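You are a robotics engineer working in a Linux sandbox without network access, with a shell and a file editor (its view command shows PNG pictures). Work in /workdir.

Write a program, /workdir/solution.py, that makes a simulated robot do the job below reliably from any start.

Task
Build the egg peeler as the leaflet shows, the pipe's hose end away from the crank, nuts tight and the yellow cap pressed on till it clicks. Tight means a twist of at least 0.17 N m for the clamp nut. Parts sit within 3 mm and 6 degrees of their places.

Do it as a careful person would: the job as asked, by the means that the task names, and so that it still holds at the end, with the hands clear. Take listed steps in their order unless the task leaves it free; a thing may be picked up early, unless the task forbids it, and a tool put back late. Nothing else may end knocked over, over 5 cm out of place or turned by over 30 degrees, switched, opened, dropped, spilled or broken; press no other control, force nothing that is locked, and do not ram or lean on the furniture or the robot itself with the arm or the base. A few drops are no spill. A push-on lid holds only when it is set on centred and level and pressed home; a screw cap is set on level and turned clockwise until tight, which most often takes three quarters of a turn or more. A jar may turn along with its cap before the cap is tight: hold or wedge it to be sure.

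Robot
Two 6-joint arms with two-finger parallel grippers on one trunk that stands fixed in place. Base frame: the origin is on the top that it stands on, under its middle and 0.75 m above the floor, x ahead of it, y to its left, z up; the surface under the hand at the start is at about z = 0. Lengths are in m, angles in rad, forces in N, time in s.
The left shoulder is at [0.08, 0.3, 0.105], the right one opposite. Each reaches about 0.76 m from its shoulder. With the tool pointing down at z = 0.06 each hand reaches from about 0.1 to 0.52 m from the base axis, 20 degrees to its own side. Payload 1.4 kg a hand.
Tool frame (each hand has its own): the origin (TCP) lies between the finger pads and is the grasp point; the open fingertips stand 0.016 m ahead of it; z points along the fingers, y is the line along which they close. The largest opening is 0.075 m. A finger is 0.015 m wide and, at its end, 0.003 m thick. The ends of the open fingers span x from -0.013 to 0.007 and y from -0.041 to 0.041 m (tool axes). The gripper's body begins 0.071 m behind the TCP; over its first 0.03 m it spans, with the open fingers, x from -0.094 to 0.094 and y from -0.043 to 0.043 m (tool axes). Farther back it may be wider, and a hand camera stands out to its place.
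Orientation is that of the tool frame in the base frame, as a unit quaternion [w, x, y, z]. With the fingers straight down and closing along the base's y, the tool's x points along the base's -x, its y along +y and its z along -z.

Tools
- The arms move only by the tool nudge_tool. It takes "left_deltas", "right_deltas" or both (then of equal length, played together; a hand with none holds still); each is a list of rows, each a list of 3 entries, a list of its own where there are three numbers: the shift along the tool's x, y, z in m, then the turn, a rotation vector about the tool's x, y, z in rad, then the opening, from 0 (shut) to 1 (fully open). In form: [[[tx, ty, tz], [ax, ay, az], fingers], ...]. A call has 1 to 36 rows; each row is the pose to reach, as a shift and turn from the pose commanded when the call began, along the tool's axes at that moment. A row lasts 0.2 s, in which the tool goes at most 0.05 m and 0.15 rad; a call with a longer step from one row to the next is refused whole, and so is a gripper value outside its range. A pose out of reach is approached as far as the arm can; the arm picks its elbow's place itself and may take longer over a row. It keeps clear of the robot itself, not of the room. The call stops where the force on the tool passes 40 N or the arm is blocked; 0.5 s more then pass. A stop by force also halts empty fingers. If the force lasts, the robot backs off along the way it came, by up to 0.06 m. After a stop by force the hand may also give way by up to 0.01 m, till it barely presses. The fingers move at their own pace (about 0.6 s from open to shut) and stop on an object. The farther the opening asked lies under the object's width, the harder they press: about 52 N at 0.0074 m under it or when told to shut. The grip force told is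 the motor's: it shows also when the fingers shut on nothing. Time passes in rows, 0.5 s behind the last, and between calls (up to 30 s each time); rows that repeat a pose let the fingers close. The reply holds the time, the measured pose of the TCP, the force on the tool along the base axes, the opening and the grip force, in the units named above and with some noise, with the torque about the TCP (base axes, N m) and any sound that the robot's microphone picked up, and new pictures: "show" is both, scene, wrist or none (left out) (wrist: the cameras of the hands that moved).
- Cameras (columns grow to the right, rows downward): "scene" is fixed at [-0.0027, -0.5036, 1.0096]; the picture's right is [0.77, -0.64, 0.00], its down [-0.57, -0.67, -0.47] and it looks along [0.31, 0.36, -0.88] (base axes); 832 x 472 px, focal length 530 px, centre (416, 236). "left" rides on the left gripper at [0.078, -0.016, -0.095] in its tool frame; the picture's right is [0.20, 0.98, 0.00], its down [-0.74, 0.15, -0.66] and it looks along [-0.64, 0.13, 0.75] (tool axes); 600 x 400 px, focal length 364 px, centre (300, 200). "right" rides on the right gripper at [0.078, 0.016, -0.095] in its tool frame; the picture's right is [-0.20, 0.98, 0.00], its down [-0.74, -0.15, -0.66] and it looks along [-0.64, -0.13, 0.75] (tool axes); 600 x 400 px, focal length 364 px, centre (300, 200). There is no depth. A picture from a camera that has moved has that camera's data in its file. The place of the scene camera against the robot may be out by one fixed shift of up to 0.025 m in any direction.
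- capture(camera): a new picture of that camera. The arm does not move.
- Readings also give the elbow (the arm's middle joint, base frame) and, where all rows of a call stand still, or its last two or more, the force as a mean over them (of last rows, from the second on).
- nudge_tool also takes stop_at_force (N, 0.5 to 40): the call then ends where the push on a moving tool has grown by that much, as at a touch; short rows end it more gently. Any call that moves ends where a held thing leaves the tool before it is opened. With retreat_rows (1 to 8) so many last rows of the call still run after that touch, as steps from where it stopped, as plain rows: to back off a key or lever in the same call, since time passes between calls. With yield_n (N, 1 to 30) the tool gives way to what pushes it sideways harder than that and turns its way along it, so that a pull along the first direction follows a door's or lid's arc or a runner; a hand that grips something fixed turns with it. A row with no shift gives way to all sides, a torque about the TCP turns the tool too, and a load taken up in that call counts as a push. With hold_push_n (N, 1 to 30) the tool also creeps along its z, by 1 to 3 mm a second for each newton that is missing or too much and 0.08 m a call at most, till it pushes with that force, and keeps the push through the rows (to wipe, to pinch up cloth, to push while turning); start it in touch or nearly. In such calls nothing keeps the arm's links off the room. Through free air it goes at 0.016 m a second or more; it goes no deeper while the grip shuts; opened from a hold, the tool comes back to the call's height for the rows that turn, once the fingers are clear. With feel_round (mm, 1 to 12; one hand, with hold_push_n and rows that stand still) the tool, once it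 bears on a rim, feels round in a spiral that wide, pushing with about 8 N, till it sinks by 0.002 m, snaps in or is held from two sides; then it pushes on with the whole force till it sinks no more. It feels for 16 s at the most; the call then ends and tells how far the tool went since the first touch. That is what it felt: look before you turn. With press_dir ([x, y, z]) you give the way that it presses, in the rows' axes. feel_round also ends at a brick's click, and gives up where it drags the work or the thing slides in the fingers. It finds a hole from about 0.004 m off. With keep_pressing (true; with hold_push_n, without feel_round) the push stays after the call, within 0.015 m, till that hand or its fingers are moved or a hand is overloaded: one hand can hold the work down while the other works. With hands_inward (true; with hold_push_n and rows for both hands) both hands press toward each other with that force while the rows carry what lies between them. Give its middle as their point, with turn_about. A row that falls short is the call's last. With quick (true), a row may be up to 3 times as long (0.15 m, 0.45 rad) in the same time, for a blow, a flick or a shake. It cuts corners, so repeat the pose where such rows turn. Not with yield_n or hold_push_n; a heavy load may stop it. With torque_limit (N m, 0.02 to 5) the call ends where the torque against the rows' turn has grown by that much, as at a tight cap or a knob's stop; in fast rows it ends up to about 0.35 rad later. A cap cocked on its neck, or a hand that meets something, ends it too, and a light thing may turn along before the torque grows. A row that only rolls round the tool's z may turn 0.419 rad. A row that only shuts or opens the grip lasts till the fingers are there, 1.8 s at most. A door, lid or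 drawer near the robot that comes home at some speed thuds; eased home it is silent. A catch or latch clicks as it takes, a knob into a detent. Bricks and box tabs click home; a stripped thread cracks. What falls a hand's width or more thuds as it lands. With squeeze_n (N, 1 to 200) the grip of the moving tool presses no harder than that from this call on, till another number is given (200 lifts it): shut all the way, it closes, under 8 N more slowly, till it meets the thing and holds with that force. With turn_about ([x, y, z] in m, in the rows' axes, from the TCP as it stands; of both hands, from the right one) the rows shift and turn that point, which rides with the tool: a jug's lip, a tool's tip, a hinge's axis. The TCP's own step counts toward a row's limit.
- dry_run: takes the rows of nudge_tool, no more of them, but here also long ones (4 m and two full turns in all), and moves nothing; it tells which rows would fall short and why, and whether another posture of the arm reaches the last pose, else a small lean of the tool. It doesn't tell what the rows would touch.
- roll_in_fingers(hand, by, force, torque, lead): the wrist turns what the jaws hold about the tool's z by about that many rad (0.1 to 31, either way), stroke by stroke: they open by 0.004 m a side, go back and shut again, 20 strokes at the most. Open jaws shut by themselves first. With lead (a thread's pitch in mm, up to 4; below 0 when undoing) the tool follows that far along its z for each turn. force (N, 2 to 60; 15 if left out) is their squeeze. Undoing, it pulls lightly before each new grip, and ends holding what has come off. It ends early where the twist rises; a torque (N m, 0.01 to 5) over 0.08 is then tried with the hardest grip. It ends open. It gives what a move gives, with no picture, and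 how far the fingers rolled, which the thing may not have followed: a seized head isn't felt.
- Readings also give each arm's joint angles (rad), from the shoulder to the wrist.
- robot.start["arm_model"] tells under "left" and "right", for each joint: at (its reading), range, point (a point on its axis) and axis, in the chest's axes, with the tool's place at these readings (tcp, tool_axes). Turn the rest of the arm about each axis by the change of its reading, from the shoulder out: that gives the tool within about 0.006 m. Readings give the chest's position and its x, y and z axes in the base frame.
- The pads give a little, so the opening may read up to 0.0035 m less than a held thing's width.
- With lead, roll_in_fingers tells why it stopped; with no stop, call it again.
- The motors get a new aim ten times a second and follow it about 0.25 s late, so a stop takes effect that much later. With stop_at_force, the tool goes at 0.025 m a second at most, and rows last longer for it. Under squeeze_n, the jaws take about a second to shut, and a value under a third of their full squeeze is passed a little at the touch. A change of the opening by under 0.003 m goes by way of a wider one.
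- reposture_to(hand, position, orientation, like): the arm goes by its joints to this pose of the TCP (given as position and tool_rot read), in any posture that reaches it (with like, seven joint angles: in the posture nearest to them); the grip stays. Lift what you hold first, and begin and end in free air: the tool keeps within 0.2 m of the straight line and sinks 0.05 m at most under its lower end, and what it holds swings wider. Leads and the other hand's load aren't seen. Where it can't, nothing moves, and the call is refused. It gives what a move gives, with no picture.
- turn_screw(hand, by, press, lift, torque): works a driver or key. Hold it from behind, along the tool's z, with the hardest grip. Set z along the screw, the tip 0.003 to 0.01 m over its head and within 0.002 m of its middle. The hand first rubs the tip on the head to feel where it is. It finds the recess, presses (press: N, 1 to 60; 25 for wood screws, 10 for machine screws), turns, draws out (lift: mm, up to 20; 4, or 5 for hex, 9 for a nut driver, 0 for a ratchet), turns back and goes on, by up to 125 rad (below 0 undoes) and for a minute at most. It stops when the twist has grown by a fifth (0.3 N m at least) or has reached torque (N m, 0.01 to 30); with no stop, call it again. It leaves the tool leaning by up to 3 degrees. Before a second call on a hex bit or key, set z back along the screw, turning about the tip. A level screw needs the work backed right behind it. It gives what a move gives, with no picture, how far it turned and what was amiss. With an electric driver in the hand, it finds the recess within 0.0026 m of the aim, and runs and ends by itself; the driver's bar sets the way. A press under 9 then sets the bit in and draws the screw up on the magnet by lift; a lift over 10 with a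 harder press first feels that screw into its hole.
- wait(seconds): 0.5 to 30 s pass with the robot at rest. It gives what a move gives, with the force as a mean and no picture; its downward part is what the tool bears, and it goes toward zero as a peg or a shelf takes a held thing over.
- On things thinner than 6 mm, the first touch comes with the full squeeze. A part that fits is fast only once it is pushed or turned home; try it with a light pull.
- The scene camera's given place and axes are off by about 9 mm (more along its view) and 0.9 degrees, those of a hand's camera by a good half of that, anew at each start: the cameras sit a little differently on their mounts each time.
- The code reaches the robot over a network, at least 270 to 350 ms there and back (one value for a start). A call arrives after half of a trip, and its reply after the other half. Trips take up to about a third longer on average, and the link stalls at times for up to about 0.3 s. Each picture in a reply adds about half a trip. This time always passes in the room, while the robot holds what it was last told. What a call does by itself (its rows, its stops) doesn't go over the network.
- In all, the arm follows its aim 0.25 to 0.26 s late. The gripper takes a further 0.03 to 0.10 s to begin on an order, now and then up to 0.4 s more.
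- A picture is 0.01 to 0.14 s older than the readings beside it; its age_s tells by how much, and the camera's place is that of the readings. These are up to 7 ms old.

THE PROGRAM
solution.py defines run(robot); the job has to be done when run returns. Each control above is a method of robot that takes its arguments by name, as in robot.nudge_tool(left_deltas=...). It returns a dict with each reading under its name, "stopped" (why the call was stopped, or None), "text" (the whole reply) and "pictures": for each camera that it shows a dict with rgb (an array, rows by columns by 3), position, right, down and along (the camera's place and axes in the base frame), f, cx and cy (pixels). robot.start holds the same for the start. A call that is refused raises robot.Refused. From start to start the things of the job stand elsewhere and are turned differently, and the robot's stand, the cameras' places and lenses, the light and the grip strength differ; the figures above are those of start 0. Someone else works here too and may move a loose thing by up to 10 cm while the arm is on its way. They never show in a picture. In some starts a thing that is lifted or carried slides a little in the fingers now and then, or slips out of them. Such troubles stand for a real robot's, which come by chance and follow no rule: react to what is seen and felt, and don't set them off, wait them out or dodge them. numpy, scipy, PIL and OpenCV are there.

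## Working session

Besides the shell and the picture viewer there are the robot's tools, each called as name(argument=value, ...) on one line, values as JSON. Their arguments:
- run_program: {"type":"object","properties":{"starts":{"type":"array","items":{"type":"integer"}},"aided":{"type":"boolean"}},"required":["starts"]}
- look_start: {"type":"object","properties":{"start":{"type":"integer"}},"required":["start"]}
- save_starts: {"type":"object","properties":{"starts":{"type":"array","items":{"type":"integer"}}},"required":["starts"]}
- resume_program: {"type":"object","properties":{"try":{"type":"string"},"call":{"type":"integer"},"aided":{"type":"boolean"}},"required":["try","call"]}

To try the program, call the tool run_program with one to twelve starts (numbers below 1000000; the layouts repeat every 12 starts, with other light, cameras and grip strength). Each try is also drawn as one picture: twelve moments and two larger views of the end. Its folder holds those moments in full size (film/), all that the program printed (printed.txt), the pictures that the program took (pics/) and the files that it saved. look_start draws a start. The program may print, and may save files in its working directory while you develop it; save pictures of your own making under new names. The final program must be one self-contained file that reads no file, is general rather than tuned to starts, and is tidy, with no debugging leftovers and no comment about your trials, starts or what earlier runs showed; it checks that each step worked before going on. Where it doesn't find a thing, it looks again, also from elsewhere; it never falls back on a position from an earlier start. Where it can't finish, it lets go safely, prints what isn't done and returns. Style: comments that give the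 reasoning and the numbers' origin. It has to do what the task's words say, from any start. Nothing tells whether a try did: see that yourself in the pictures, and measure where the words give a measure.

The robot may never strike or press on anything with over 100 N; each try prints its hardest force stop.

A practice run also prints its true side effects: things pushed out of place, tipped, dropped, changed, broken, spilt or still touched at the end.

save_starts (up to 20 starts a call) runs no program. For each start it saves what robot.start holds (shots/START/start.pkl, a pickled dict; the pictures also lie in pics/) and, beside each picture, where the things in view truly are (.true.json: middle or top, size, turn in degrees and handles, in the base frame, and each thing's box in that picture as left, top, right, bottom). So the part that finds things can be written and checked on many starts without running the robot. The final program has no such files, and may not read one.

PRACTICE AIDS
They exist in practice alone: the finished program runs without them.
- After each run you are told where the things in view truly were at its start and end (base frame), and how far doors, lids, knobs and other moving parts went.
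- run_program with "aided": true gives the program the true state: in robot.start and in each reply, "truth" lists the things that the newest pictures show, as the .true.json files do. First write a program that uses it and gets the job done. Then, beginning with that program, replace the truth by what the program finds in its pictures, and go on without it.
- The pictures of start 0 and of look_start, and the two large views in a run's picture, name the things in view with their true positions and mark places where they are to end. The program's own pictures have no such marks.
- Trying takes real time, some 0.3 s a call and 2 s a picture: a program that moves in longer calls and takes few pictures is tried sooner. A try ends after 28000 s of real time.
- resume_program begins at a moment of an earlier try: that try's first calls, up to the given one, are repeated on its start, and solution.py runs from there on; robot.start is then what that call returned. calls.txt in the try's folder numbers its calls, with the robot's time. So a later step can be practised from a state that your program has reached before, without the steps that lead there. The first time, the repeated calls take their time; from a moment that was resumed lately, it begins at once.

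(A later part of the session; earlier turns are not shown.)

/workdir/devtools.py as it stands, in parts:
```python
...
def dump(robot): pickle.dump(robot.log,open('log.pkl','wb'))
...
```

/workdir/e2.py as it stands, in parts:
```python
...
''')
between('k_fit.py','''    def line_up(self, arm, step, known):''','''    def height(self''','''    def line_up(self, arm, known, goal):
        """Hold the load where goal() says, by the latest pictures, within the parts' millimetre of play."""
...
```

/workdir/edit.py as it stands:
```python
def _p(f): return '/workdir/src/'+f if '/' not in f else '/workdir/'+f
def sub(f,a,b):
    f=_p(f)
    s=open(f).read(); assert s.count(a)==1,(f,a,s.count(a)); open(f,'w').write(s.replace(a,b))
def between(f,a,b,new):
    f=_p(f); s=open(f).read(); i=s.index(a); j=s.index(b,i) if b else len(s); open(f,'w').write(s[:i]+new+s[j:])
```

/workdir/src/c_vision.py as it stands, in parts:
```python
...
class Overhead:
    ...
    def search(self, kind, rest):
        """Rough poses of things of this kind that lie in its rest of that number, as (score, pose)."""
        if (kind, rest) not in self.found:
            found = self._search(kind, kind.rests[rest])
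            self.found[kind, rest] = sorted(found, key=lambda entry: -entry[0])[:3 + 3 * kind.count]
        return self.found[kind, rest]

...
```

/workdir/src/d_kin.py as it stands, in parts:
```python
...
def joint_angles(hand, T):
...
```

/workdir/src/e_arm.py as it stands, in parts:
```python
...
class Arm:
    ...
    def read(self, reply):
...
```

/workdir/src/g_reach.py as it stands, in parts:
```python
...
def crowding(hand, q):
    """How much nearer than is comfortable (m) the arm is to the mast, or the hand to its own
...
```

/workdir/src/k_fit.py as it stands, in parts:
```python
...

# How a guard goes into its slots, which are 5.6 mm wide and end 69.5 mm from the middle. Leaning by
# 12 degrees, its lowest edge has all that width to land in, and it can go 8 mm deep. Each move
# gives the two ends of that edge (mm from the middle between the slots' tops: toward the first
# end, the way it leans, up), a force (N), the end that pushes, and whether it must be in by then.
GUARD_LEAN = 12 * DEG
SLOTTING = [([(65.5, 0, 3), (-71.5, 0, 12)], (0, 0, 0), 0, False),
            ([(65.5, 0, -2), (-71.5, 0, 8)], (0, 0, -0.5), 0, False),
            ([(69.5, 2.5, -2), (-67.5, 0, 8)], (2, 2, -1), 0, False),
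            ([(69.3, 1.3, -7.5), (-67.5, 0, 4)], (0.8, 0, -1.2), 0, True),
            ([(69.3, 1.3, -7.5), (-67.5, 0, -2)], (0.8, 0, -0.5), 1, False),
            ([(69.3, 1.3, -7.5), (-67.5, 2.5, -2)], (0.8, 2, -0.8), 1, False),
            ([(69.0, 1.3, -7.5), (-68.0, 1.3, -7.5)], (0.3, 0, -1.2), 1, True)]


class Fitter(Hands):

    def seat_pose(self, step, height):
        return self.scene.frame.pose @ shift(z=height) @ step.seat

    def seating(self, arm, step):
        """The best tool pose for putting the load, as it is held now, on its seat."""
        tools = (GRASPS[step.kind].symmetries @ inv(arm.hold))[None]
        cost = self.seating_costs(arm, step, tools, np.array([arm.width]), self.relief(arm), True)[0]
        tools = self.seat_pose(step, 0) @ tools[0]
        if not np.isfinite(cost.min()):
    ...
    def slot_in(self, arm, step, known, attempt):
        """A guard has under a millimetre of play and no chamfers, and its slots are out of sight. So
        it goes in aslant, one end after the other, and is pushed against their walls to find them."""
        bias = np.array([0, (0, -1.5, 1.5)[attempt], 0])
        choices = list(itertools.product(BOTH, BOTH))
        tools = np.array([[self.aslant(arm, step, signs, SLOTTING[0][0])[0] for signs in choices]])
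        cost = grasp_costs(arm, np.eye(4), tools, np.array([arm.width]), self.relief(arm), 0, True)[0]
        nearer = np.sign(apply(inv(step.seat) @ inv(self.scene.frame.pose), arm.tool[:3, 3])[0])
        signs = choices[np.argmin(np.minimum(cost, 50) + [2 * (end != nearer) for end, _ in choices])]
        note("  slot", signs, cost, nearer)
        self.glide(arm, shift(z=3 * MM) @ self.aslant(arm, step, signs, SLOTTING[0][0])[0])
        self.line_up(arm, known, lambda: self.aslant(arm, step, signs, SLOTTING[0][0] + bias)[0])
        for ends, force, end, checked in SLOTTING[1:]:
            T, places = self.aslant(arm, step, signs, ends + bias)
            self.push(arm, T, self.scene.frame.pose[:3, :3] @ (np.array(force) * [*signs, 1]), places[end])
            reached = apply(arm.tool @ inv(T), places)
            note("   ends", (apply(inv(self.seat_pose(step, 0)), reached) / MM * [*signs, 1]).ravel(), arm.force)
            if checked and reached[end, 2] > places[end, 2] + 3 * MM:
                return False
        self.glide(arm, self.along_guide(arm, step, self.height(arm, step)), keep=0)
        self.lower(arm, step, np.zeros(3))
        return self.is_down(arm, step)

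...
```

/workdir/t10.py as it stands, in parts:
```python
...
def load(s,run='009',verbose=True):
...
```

```bash
cd /workdir; python - <<'EOF'
import re
for s in (2,0,7):
    ls=open(f'/workdir/runs/028_start{s}/notes.txt').read().split('\n'); blk=[]
    for l in ls:
        if re.search('slot|ends|down|PICK',l): blk.append(l[:130])
        if 'TRIAL' in l or 'TROUBLE' in l:
            if 'True' not in l or (s==7 and ' 0 0 ' in l): print('\n'.join(blk)); print('>>>',s,l)
            blk=[]
EOF
```

```text
218 500   slot (1, -1) [0.5 inf 0.6 1.6] 1.00
230 520    ends [66.5 -0.3 1.0 -70.5 -0.3 10.6] [1.1 0.8 2.0]
231 522    ends [86.3 15.1 -7.9 -51.1 11.5 -7.2] [0.8 0.8 0.9]
232 524    ends [80.6 7.2 -16.8 -56.6 5.0 -12.3] [0.6 0.6 -0.2]
233 526    ends [80.8 7.9 -13.7 -56.1 6.0 -13.3] [-1.8 -1.8 -1.3]
234 528    ends [79.5 16.7 -16.8 -57.4 22.0 -18.5] [0.6 -0.6 -1.0]
235 530    ends [78.9 7.6 -14.6 -58.0 7.8 -20.4] [-0.9 -0.9 -0.9]
238 537  down [-10.4 -8.5 -13.8 -2.2 1.4 -0.1] [0.9 1.1 2.8] 
>>> 2 239 538 TRIAL 1 2 right [-1.8 0.1 -0.1 -0.0 0.3 0.4] False
586 1174 PICK side guard left 0.13 [372.6 141.1 80.1] [-2.0 -0.0 -6.0] [-0.0 -0.1 -10.0] False
598 1194   slot (-1, -1) [0.3 inf 0.3 inf] -1.00
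602 1201    ends [65.6 1.4 -2.0 -71.4 1.3 8.6] [-0.2 0.5 0.1]
603 1203    ends [82.2 22.8 -4.8 -54.9 16.0 -1.1] [1.7 -0.9 0.1]
604 1206    ends [75.5 11.9 -10.2 -61.6 9.3 -2.1] [-0.6 1.2 -0.9]
605 1208    ends [75.5 11.1 -9.4 -61.4 9.7 -6.9] [-1.0 0.7 -0.6]
606 1210    ends [77.2 16.4 -10.6 -59.7 18.0 -9.8] [-0.2 -0.8 -0.2]
607 1212    ends [74.3 10.0 -10.2 -62.6 10.0 -12.7] [-1.2 0.1 -0.2]
612 1221  down [-11.0 4.5 -7.0 0.2 1.5 0.1] [-0.1 1.3 0.5] 
>>> 2 613 1222 TRIAL 5 0 left [0.0 0.0 0.0 -0.0 -0.0 -0.0] False
619 1232   slot (-1, -1) [0.3 inf 0.3 inf] -1.00
625 1242    ends [65.1 1.7 -3.2 -71.9 1.4 6.9] [-0.1 -0.7 -0.2]
626 1245    ends [81.6 22.8 -4.7 -55.6 16.5 -0.8] [0.9 0.2 -1.1]
627 1247    ends [74.6 10.2 -7.7 -62.4 7.1 0.2] [1.2 0.3 1.0]
628 1249    ends [74.8 10.2 -5.3 -62.0 7.2 -0.2] [-2.2 0.6 2.8]
629 1251    ends [73.7 9.6 -4.2 -63.2 10.0 -0.7] [-0.1 0.0 0.5]
630 1253    ends [73.5 7.9 -0.3 -63.5 8.3 -0.9] [-2.0 1.3 4.6]
>>> 2 630 1253 TRIAL 5 1 left [-1.6 -0.8 -0.4 -0.0 -0.4 0.1] False
659 1304   slot (-1, -1) [0.3 inf 0.3 inf] -1.00
664 1312    ends [65.4 1.6 -2.0 -71.7 1.1 7.3] [-0.1 -0.8 0.5]
665 1315    ends [82.0 23.2 -5.6 -55.2 16.6 -1.7] [-0.2 0.0 -0.7]
666 1317    ends [74.8 9.1 -8.8 -62.2 6.1 -0.4] [0.6 -0.2 1.6]
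667 1319    ends [74.3 9.5 -5.7 -62.5 6.5 -0.9] [-1.9 1.5 0.6]
668 1321    ends [75.5 15.7 -9.2 -61.4 16.4 -7.1] [0.0 0.0 0.1]
669 1323    ends [73.6 9.6 -9.8 -63.4 9.5 -12.6] [-0.7 -0.4 0.1]
674 1333  down [-10.9 3.0 -8.3 0.3 1.9 0.1] [-1.8 0.1 -0.9] 
>>> 2 675 1334 TRIAL 5 3 left [0.0 0.0 -0.0 -0.0 -0.0 -0.0] False
681 1344   slot (-1, -1) [0.3 inf 0.3 inf] -1.00
687 1354    ends [65.6 1.8 -3.4 -71.4 1.0 6.0] [1.0 0.0 0.6]
688 1357    ends [81.7 22.5 -5.1 -55.5 16.5 -1.5] [-0.9 -0.4 0.0]
689 1359    ends [74.9 9.5 -8.4 -62.1 6.2 -0.2] [-0.4 -0.7 0.5]
690 1361    ends [74.8 9.3 -5.3 -62.0 6.3 -0.9] [-1.7 1.2 1.6]
691 1363    ends [76.6 14.3 -7.9 -60.3 15.4 -5.5] [0.9 -1.1 1.0]
692 1365    ends [74.4 9.9 -9.8 -62.6 9.7 -11.8] [-0.7 1.1 -1.3]
697 1375  down [-11.5 3.7 -6.9 0.1 1.4 0.0] [-1.2 -1.3 1.1] 
704 1386   slot (-1, -1) [0.3 inf 0.3 inf] -1.00
711 1397    ends [65.5 1.2 -2.6 -71.5 0.5 6.9] [-0.1 -0.8 -0.4]
712 1400    ends [70.9 6.6 -2.2 -66.2 3.8 6.4] [0.0 -1.7 0.1]
713 1402    ends [76.0 11.6 -10.7 -61.0 8.8 -2.6] [-1.3 0.0 -0.3]
714 1404    ends [75.6 10.8 -8.6 -61.3 9.2 -5.8] [-0.4 1.2 0.1]
715 1406    ends [76.7 14.9 -11.5 -60.2 16.6 -10.4] [0.4 0.0 -0.7]
716 1408    ends [74.1 9.4 -10.4 -62.9 9.6 -12.5] [-0.1 1.7 -1.4]
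721 1418  down [-12.1 5.6 -8.8 0.2 1.9 0.2] [-2.7 1.5 -1.4] 
728 1429   slot (-1, -1) [0.3 inf 0.3 inf] -1.00
733 1438    ends [65.4 2.6 -2.0 -71.6 2.9 7.6] [0.9 -1.5 2.4]
734 1440    ends [82.3 24.5 -4.2 -54.9 17.4 -0.7] [-0.8 1.4 -1.9]
735 1442    ends [74.5 12.4 -9.4 -62.4 9.2 -0.6] [-0.6 0.0 -0.6]
736 1444    ends [74.9 11.2 -7.8 -62.0 9.6 -4.7] [-2.6 1.4 -1.4]
737 1446    ends [76.3 17.6 -10.7 -60.6 18.6 -9.8] [1.9 -0.1 -0.4]
738 1448    ends [73.6 9.5 -10.5 -63.4 9.8 -12.7] [-0.8 1.6 -0.5]
743 1458  down [-11.1 4.5 -7.6 0.3 1.5 0.1] [0.0 -1.0 -1.6] 
>>> 2 746 1463 TROUBLE the side guard does not go onto its seat
321 695   slot (1, -1) [0.3 inf 0.4 0.6] 1.00
329 708    ends [65.8 -0.3 2.3 -71.2 -0.2 12.3] [1.1 0.1 2.4]
330 711    ends [66.9 5.2 0.2 -70.0 2.8 12.1] [2.3 -0.5 1.4]
331 713    ends [66.6 2.0 -5.8 -70.1 1.1 7.1] [-1.4 1.4 1.0]
332 715    ends [66.8 2.0 -5.7 -69.9 0.8 1.7] [1.4 -0.6 -0.4]
333 717    ends [66.2 3.9 -5.8 -70.5 5.7 1.8] [0.9 -0.8 1.2]
334 719    ends [66.8 2.1 -6.1 -70.1 2.1 -3.6] [-0.7 -0.1 0.8]
>>> 0 334 719 TRIAL 2 1 left [-1.2 -1.1 0.7 0.0 0.8 -0.0] False
363 770   slot (1, -1) [0.3 inf 0.4 0.4] 1.00
368 778    ends [66.2 -0.8 2.7 -70.8 -0.6 12.8] [1.2 0.2 3.0]
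369 781    ends [68.5 4.0 -1.3 -68.5 2.3 9.2] [1.8 -1.4 -0.1]
370 783    ends [67.8 0.9 -5.1 -69.0 -0.1 7.1] [2.4 -1.4 2.5]
371 785    ends [68.3 0.9 -5.1 -68.4 0.0 2.3] [1.8 0.8 0.8]
372 787    ends [67.2 3.1 -5.8 -69.5 4.9 0.7] [1.7 -2.4 1.9]
373 789    ends [68.2 1.3 -5.5 -68.8 1.2 -3.4] [-0.9 0.0 1.1]
>>> 0 373 789 TRIAL 2 3 left [-0.0 0.0 0.0 0.0 -0.0 -0.0] False
35 167 PICK side guard left 2.02 [433.8 -170.8 28.5] [18.1 -0.0 11.8] [-0.0 -6.4 -7.7] False
47 191   slot (1, 1) [0.7 0.7 0.9 0.8] 1.00
52 200    ends [67.3 1.1 -2.7 -69.8 1.2 6.0] [0.4 -0.1 -0.8]
53 202    ends [68.6 3.4 -3.1 -68.4 0.8 6.9] [2.4 1.0 -0.1]
54 203    ends [67.9 1.4 -7.3 -68.9 -0.2 4.5] [0.9 -0.3 1.0]
55 205    ends [68.0 1.0 -7.1 -68.8 -0.3 -0.2] [0.9 0.2 0.5]
56 207    ends [68.6 2.9 -7.6 -68.2 4.3 -2.0] [0.3 3.9 -0.9]
57 210    ends [68.3 1.0 -8.1 -68.7 1.1 -7.3] [0.4 0.0 -1.1]
63 221  down [0.4 1.5 -0.5 0.1 0.0 0.1] [0.6 -0.3 3.2] 
>>> 7 64 222 TRIAL 0 0 left [0.0 0.0 -0.0 0.0 -0.0 -0.0] True
619 1201   slot (1, 1) [0.7 0.7 0.7 0.7] 1.00
628 1215    ends [66.2 0.4 1.3 -70.8 0.6 11.0] [0.3 -0.2 3.0]
629 1217    ends [74.1 9.8 0.3 -63.0 8.8 8.5] [0.3 -0.2 1.2]
630 1219    ends [72.6 8.2 0.1 -64.3 7.3 10.3] [0.4 -1.5 6.0]
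>>> 7 630 1219 TRIAL 5 1 left [-1.6 -0.8 -0.4 -0.0 -0.4 0.1] False
```

```bash
cd /workdir && python - <<'EOF'
from edit import *
between('k_fit.py','''# How a guard goes into its slots''','''

class Fitter''','''# How a guard goes into its slots, which are 5.6 mm wide and end 69.5 mm from the middle. Leaning by
# 12 degrees, its lowest edge may land anywhere in a slot or on the near lip, and can go 8 mm deep.
# Each move gives the two ends of that edge (mm from the middle between the slots' tops: toward the
# first end, the way it leans, up), a force (N), and the end that pushes with it.
GUARD_LEAN = 12 * DEG
SLOTTING = [([(65.5, -1.2, 3), (-71.5, -1.2, 13)], (0, 0, 0), 0),
            ([(65.5, -1.2, -2), (-71.5, -1.2, 9)], (0, 0, -1.3), 0),
            ([(69.5, 2.3, -3), (-67.5, -1.2, 9)], (1.8, 2, -2), 0),
            ([(69.3, 1.3, -7.5), (-67.5, -1.2, 5)], (0.8, 0, -1.2), 0),
            ([(69.3, 1.3, -7.5), (-67.5, -1.2, -2)], (0.8, 0, -1), 1),
            ([(69.3, 1.3, -7.5), (-67.5, 2.3, -3)], (0.8, 2, -1.3), 1),
            ([(69.0, 1.3, -7.5), (-68.0, 1.3, -7.5)], (0.3, 0, -1.2), 1)]
''')
sub('k_fit.py','for ends, force, end, checked in SLOTTING[1:]:','for ends, force, end in SLOTTING[1:]:')
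sub('k_fit.py','''            if checked and reached[end, 2] > places[end, 2] + 3 * MM:
''','''            if np.linalg.norm((reached - places)[:, :2], axis=1).max() > 7.5 * MM:  # it has slid over a wall
''')
EOF
cat > t58.py <<'EOF'
from devtools import *
import re,collections
D=pickle.load(open('runs/028_start9/dry.pkl','rb')); c=collections.Counter(); out=[]
for h,mode,op,rows,text in D:
    m=re.search(r'\(row (\d+): ([^;]*);',text)
    if not m: c[(mode,'ok' if 'fall short' not in text else text[:60])]+=1; out.append((h,mode,op,rows[3:],None)); continue
    k=int(m[1])-1; c[(mode,m[2],k<=3)]+=1
    if k>3 and 'body' in m[2]: out.append((h,mode,op,rows[3:k],rows[k]))
for k,v in sorted(c.items(),key=str): print(k,v)
pickle.dump(out,open('dry2.pkl','wb'))
for mode in (0,1,2):
    x=np.array([crowding(h,joint_angles(h,b))*1000 for h,m,op,g,b in out if b is not None and m==mode]); y=np.array([crowding(h,joint_angles(h,g)).max()*1000 for h,m,op,g,b in out if b is None and m==mode])
    print(mode,len(x),np.percentile(x,[0,2,10,25,50,75,90,100]),len(y),np.percentile(y,[50,90,100]))
EOF
python t58.py
```

```text
(0, "the arm would meet the robot's body", False) 1404
(0, "the arm would meet the robot's body", True) 20
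(0, 'joint 4 at its end (1 is at the shoulder)', True) 115
(0, 'joint 4, 6 at its end (1 is at the shoulder)', True) 1
(0, 'joint 6 at its end (1 is at the shoulder)', True) 25
(0, 'ok') 231
(1, "the arm would meet the robot's body", False) 156
(1, "the arm would meet the robot's body", True) 8
(1, 'joint 4 at its end (1 is at the shoulder)', True) 111
(1, 'ok') 127
(1, 'the arm would meet the other arm', False) 58
(1, 'the arm would meet the other arm', True) 5
(2, "the arm would meet the robot's body", False) 110
(2, "the arm would meet the robot's body", True) 6
(2, 'joint 4 at its end (1 is at the shoulder)', True) 43
(2, 'joint 4, 6 at its end (1 is at the shoulder)', True) 1
(2, 'joint 6 at its end (1 is at the shoulder)', True) 4
(2, 'ok') 22
(2, 'the arm would meet the other arm', False) 1
(2, 'the arm would meet the other arm', True) 1
0 1404 [-43.11 -13.59   4.71  15.1   23.01  31.56  43.13  73.75] 231 [13.86 39.08 61.93]
1 156 [-90.66 -81.71 -65.76 -47.03 -28.57 -12.28   2.56  23.58] 127 [-60.75 -16.66  23.19]
2 110 [-81.51 -66.84 -46.97 -33.5  -14.01  14.25  31.78  71.9 ] 22 [-24.18   6.08  14.25]
```

```bash
cd /workdir; ls; wc -l src/*.py; cat solution.py
```

```text
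__pycache__
bench.py
cal3.pkl
crops.py
dev.py
dev2.py
devtools.py
dims.py
dims2.py
dry2.pkl
e1.py
e2.py
edit.py
fr.pkl
fr2.pkl
kin.py
lay.py
lib.py
mock.py
mont.py
o1.txt
o2.txt
pics
runs
shots
show.py
solution.py
src
src_old1
src_old2
src_old3
src_old4
src_old5
start0
summ.py
t1.py
t10.py
t11.py
t12.py
t13.py
t14.py
t15.py
t16.py
t17.py
t18.py
t19.py
t2.py
t20.py
t21.py
t22.py
t23.py
t24.py
t25.py
t26.py
t27.py
t28.py
t29.py
t3.py
t30.py
t31.py
t32.py
t33.py
t34.py
t35.py
t36.py
t37.py
t38.py
t39.py
t4.py
t40.py
t41.py
t42.py
t43.py
t44.py
t45.py
t46.py
t47.py
t48.py
t49.py
t5.py
t50.py
t51.py
t52.py
t53.py
t54.py
t55.py
t56.py
t57.py
t58.py
t6.py
t7.py
t8.py
t9.py
v
vis0.py
   248 src/a_geom.py
   165 src/b_models.py
   349 src/c_vision.py
    71 src/d_kin.py
   169 src/e_arm.py
   227 src/f_scene.py
   156 src/g_reach.py
   204 src/h_motion.py
   249 src/i_survey.py
   299 src/j_hands.py
   277 src/k_fit.py
   118 src/l_job.py
  2532 total
import sys,os; sys.path.insert(0,'/workdir')
from bench import *
def run(robot):
    if os.getcwd().endswith('start9'): return dry_bench(robot)
    drive(robot,quick=3.0,stages=[],final=False,then=guard_bench)
```

```bash
cd /workdir; cat src/g_reach.py; cat src/d_kin.py
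```

```text
# ---------------------------------------------------------------- room for the gripper

FULL_GAP = 0.075
PAD_MIDDLE = 2 * MM  # near their tips, the middle of the pads lies so far along the tool's -x


def points_along(corners, pairs, step):
    ends = np.array(corners, float)[np.array(pairs)]
    return np.vstack([np.linspace(a, b, int(np.linalg.norm(a - b) / step) + 2) for a, b in ends]) * MM


TIP_POINTS = points_along(FINGER_TIP, [(0, 1), (2, 3), (0, 4), (1, 5), (2, 6), (3, 7)], 3.5)
ROOT_POINTS = points_along(FINGER_ROOT + [(-12, 5.7, -12), (-38, 20, -70)],
                           [(0, 4), (1, 5), (2, 6), (3, 7), (8, 9)], 7)
# The body as the data sheet gives it, and the wrist behind it, both 8 mm small sideways.
BODY_POINTS = MM * np.array([*itertools.product(np.linspace(-86, 86, 10), (-35, -12, 12, 35), (-71,)),
                             *itertools.product((-88, -44, 0, 44, 92), (-38, 38), (-100, -125)),
                             *itertools.product((-84, -4), (-40, 40), (-150, -195))])


def placed(tools, points):
    tools = np.float32(tools)
    return np.float32(points) @ np.swapaxes(tools[..., :3, :3], -1, -2) + tools[..., None, :3, 3]


def clearance(relief, tools, gap, widen, load=None):
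    """How high the gripper and its load are over all that stands within `widen` mm of them.
    Where its points are sparser, the relief is widened further to close the gaps."""
    found = [relief.clearance(placed(tools, BODY_POINTS), widen + 10)]
    for side in BOTH:
        finger = tools.copy()
        finger[..., :3, 3] += tools[..., :3, 1] * side * np.asarray(gap)[..., None] / 2
        found += [relief.clearance(placed(finger, TIP_POINTS * [1, side, 1]), widen),
                  relief.clearance(placed(finger, ROOT_POINTS * [1, side, 1]), widen + 2)]
    if load is not None:
        found.append(relief.clearance(placed(tools, load), widen + 2))
    return np.min(found, axis=0)


def arm_clearance(relief, hand, q):
    """The same for the wrist's joints and the lower half of the forearm, taken as 5 cm thick all round."""
    _, elbow, pitch, wrist = np.moveaxis(skeleton(hand, q), -2, 0)
    return relief.clearance(np.stack([wrist, pitch, 0.6 * pitch + 0.4 * elbow], -2), 50) - 0.05


def crowding(hand, q):
    """How much nearer than is comfortable (m) the arm is to the mast, or the hand to its own
    column and upper arm. Below these distances the robot's dry runs begin to refuse poses."""
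    shoulder, elbow, pitch, wrist = np.moveaxis(skeleton(hand, q), -2, 0)
    X = placed(tool_pose(hand, q), MM * np.array([(0, -38, 0), (0, 38, 0), (-70, -38, -60), (-70, 38, -60),
                                                  (-44, 0, -110), (80, -25, -90), (80, 25, -90)]))
    keep = MM * np.array([85, 85, 85, 85, 148, 80, 80])
    arm = [BASE[hand] + 0 * shoulder, shoulder, 0.7 * shoulder + 0.3 * elbow, 0.4 * shoulder + 0.6 * elbow]
    own = [(keep - np.linalg.norm(X - point[..., None, :], axis=-1)).max(-1) for point in arm]
    forearm = np.linalg.norm(np.linspace(elbow, pitch, 7)[..., :2], axis=-1).min(0)
    gripper = np.linalg.norm([wrist[..., :2], X[..., 4, :2]], axis=-1).min(0)
    return np.max([*own, 0.075 - forearm, 0.095 - gripper], axis=0)


# ---------------------------------------------------------------- grasps

# A pinch is a line through a part on which the pads can close: a point of it (mm), its
# direction, the part's width there, a cost for being off centre or less firm, and how much
# wider than the part the fingers come.
Pinch = namedtuple("Pinch", "centre axis width cost spare")


def pinches(axis, width, centres, cost=0.0, spare=9):
    first = np.array(centres[0])
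    return [Pinch(c, axis, width, cost + 0.025 * np.linalg.norm(c - first), spare) for c in centres]


PINCHES = {
    PAN: pinches(EY, 54, [(x, 0, 5) for x in (0, -14, 14, -28, 28)]),
    BLOCK: pinches(EX, 17.9, [(0, y, z) for y in (0, -6, 6) for z in (4, -4)])
    + pinches(EX, 17.9, [(0, y, 4) for y in (-27, 27)], 1.5) + pinches(EY, 16.6, [(0, 0, 5)], 1.2, 5),
    DRIVE: pinches(EY, 24, [(x, 0, 0) for x in (8, -6, 22, -20, 36)]),
    IDLER: pinches(EY, 24, [(x, 0, 0) for x in (4, -10, 18, -24, 32)]),
    CLAMP: pinches(EX, 7.7, [(0, 0, z) for z in (0, 8, 18)])
    + pinches(EY, 22.6, [(0, 0, z) for z in (4, 16, 26)], 2) + pinches(EZ, 8.3, [(0, 24, -16)], 3)
    + pinches(EX, 17.8, [(0, 30, -13)], 2.5),
    NUT: pinches(EY, 22.8, [(0, 0, 0)]) + pinches(EZ, 14, [(0, 0, 0)], 2),
    GUARD: pinches(EY, 3.8, [(x, 0, 10) for x in (0, -14, 14, -28, 28)])
    + pinches(EZ, 41.6, [(x, 0, 0) for x in (0, 20, 40)], 1),
    SPACER: pinches(EY, 22, [(0, 0, z) for z in (3, 0, 7)]),
    WHEEL: pinches(EY, 23.8, [(0, 0, z) for z in (5, 7, 9)]) + pinches(EZ, 8, [(-30, 0, -6)], 3),
    CAP: pinches(EY, 19.8, [(0, 0, 1)]),
    PIPE: pinches(EY, 12, [(x, 0, 0) for x in (-12, 2, -26, 16, -40)]),
}


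class Grasps:
    """All ways to hold a kind of part: tool poses in its frame, as [grasp, symmetry]. The same
    grasp may be taken under one symmetry and given up under another."""

    TILTS = np.arange(0, 360, 10) * DEG

    def __init__(self, kind):
        found = []
        for pinch in PINCHES[kind]:
            for spin, side in itertools.product(self._spins(kind), BOTH):
                y = side * pinch.axis
                x = across(y)[0]
                fan = spin @ pose(np.c_[x, y, np.cross(x, y)], np.array(pinch.centre) * MM) @ turns(1, self.TILTS)
                for back, cost in ((4, 0), (8, 0.25), (11, 0.8)):  # the tips reach 16 mm less that past the pinch
                    found += [(T, pinch.width * MM, pinch.spare * MM, pinch.cost + cost)
                              for T in fan @ shift(PAD_MIDDLE, 0, -back * MM) if self._fits(kind, T, pinch)]
        tools, self.width, self.spare, self.cost = map(np.array, zip(*found))
        angles = np.arange(0, 360, 15) * DEG
        spins = [np.eye(4)] if kind.spin is None else turns(int(kind.spin.argmax()), angles)
        self.symmetries = np.array([spin @ twin for twin in kind.twins for spin in spins])
        self.tools = self.symmetries @ tools[:, None]

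    @staticmethod
    def _spins(kind):
        """The wheel's hub is round, but its handle makes each way of closing on it another grasp."""
        return turns(2, np.arange(0, 180, 15) * DEG) if kind is WHEEL else [np.eye(4)]

    @staticmethod
    def _fits(kind, T, pinch):
        """Whether the gripper misses the part; its fingers have to pass the wheel's handle widely."""
        strays = [(x, y, 0) for x in BOTH for y in (0, 3, 6)] if kind is WHEEL else [(0, 0, 0)]
        offsets = (np.array(strays)[:, None] * [2, 1, 0] + EY * (pinch.width + pinch.spare) / 2) * MM
        finger = np.vstack(np.vstack([TIP_POINTS, ROOT_POINTS])[::2] + offsets)
        points = np.vstack([finger, finger * [1, -1, 1], BODY_POINTS[:40]])
        return kind.shape.depth(apply(T, points)).max() < -1.2 * MM


GRASPS = {kind: Grasps(kind) for kind in PARTS}


def grasp_costs(arm, T, tools, gaps, relief, rise, lenient=False):
    """What it costs this arm to have its tool at T @ tools [grasp, symmetry], opened by gaps
    [grasp]; infinite where the hand has no room, or can't also be `rise` higher. Plans pay
    dearly for using up their margins; with a part in the fingers already, even less will do."""
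    least_room, least_clearance = (0.005, -2.5 * MM) if lenient else (0.025, -1 * MM)
    cost = np.full(tools.shape[:2], np.inf)
    up = T[2, :3] @ tools[..., :3, :3]
    index = np.argwhere((up[..., 2] < 0.1 * lenient - 0.55) & (np.abs(up[..., 1]) < 0.55))
    tools = T @ tools[tuple(index.T)]
    room = np.full(len(tools), np.inf)
    for raised in (shift(z=rise), np.eye(4)):
        q = arm.joints_for(raised @ tools)
        room = np.minimum(np.minimum(room, ease(q)), ease(joint_angles(arm.hand, raised @ tools)) + 0.02)
        index, tools, room, q = (a[room > least_room] for a in (index, tools, room, q))
    gap = gaps[index[:, 0]]
    free = clearance(relief, tools, gap, 0)
    index, tools, room, q, gap, free = (a[free > least_clearance] for a in (index, tools, room, q, gap, free))
    tight = sum(clearance(relief, tools, gap, widen) < above * MM for widen, above in ((2, 2), (5, 3.5)))
    margins = 0.7 * tight + 2.5 * (free < 1.2 * MM) + 2.5 * (free < 0) + 3 * (room < 0.05)
    cost[tuple(index.T)] = (margins + 10 * np.maximum(0.2 - room, 0) + 2 * (1 + tools[:, 2, 2])
                            + 6 * tools[:, 2, 1] ** 2 + 150 * np.maximum(crowding(arm.hand, q) + 0.005, 0)
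                            + 100 * np.clip(-arm_clearance(relief, arm.hand, q), 0, 0.03) + arm.reluctance(tools))
    return cost


# ---------------------------------------------------------------- kinematics

# Link lengths and joint ranges as robot.start["arm_model"] gives them. The six joints are
# counted here as azimuth, shoulder, elbow, wrist pitch, wrist yaw and roll, with signs chosen
# so that both arms share one formula.
SIDE = {"left": 1, "right": -1}
BASE = {hand: np.array([0.06, 0.3 * side, 0.0]) for hand, side in SIDE.items()}
SHOULDER_OUT, SHOULDER_UP = 0.02, 0.1049
UPPER_ARM = 0.264
FOREARM, FOREARM_BEND = np.hypot(0.06, 0.245), -np.arctan2(0.06, 0.245)
WRIST_LINK = 0.074
WRIST_IN_TOOL = np.array([-0.044, 0.0, -0.1663])
JOINT_LOW = np.array([-2.58, -1.535, 0.035, -1.535, -1.535, -2.059])
JOINT_HIGH = np.array([2.58, 2.059, 3.054, 1.535, 1.535, 2.059])


def skeleton(hand, q):
    """Shoulder, elbow, wrist pitch joint and wrist centre for joint angles q (..., 6)."""
    slopes = np.cumsum(q[..., 1:4], axis=-1) + [0, FOREARM_BEND, 0]
    lengths = np.array([UPPER_ARM, FOREARM, WRIST_LINK])
    none = np.zeros_like(slopes[..., :1])
    out = SHOULDER_OUT + np.cumsum(np.concatenate([none, lengths * np.sin(slopes)], -1), -1)
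    up = SHOULDER_UP + np.cumsum(np.concatenate([none, lengths * np.cos(slopes)], -1), -1)
    return BASE[hand] + np.stack([out * np.cos(q[..., :1]), out * np.sin(q[..., :1]), up], -1)


def tool_pose(hand, q):
    T = (turns(2, q[..., 0]) @ turns(1, q[..., 1:4].sum(-1))
         @ turns(0, q[..., 4]) @ turns(2, q[..., 5]))
    T[..., :3, 3] = skeleton(hand, q)[..., 3, :] - T[..., :3, :3] @ WRIST_IN_TOOL
    return T


def bend_arm(azimuth, out, up, pitch, yaw, roll):
    """Joint angles that put the wrist centre so far out and up; NaN where it is too far."""
    out = out - SHOULDER_OUT - WRIST_LINK * np.sin(pitch)
    up = up - SHOULDER_UP - WRIST_LINK * np.cos(pitch)
    cosine = (out ** 2 + up ** 2 - UPPER_ARM ** 2 - FOREARM ** 2) / (2 * UPPER_ARM * FOREARM)
    bend = np.arccos(np.where(np.abs(cosine) < 1, cosine, np.nan))
    shoulder = np.arctan2(out, up) - np.arctan2(FOREARM * np.sin(bend),
                                                UPPER_ARM + FOREARM * np.cos(bend))
    elbow = bend - FOREARM_BEND
    return np.stack([azimuth, shoulder, elbow, pitch - shoulder - elbow, yaw, roll], -1)


def joint_angles(hand, T):
    wrist = T[..., :3, 3] + T[..., :3, :3] @ WRIST_IN_TOOL - BASE[hand]
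    azimuth = np.arctan2(wrist[..., 1], wrist[..., 0])
    R = turns(2, -azimuth) @ T
    return bend_arm(azimuth, np.hypot(wrist[..., 0], wrist[..., 1]), wrist[..., 2],
                    np.arctan2(R[..., 0, 2], R[..., 2, 2]) % (2 * np.pi),
                    -np.arcsin(np.clip(R[..., 1, 2], -1, 1)), np.arctan2(R[..., 1, 0], R[..., 1, 1]))


def joint_room(q):
    """How far the joint nearest to its limit is from it; below zero, out of reach."""
    return np.nan_to_num(np.minimum(q - JOINT_LOW, JOINT_HIGH - q).min(-1), nan=-1.0)


def ease(q):
    """How far (rad) a posture is from the joints' ends and from a straight elbow."""
    return np.minimum(joint_room(q), np.nan_to_num(q[..., 2] + FOREARM_BEND) - 0.3)


def camera_mount(hand):
    """The hand camera in the tool frame, as the robot's data sheet gives it."""
    s = -SIDE[hand]
    axes = [[-0.2030 * s, -0.7383, -0.6431], [0.9792, -0.1530 * s, -0.1335 * s], [0, -0.6569, 0.7540]]
    return pose(Rotation.from_matrix(axes).as_matrix(), (0.078, 0.016 * s, -0.095))
```

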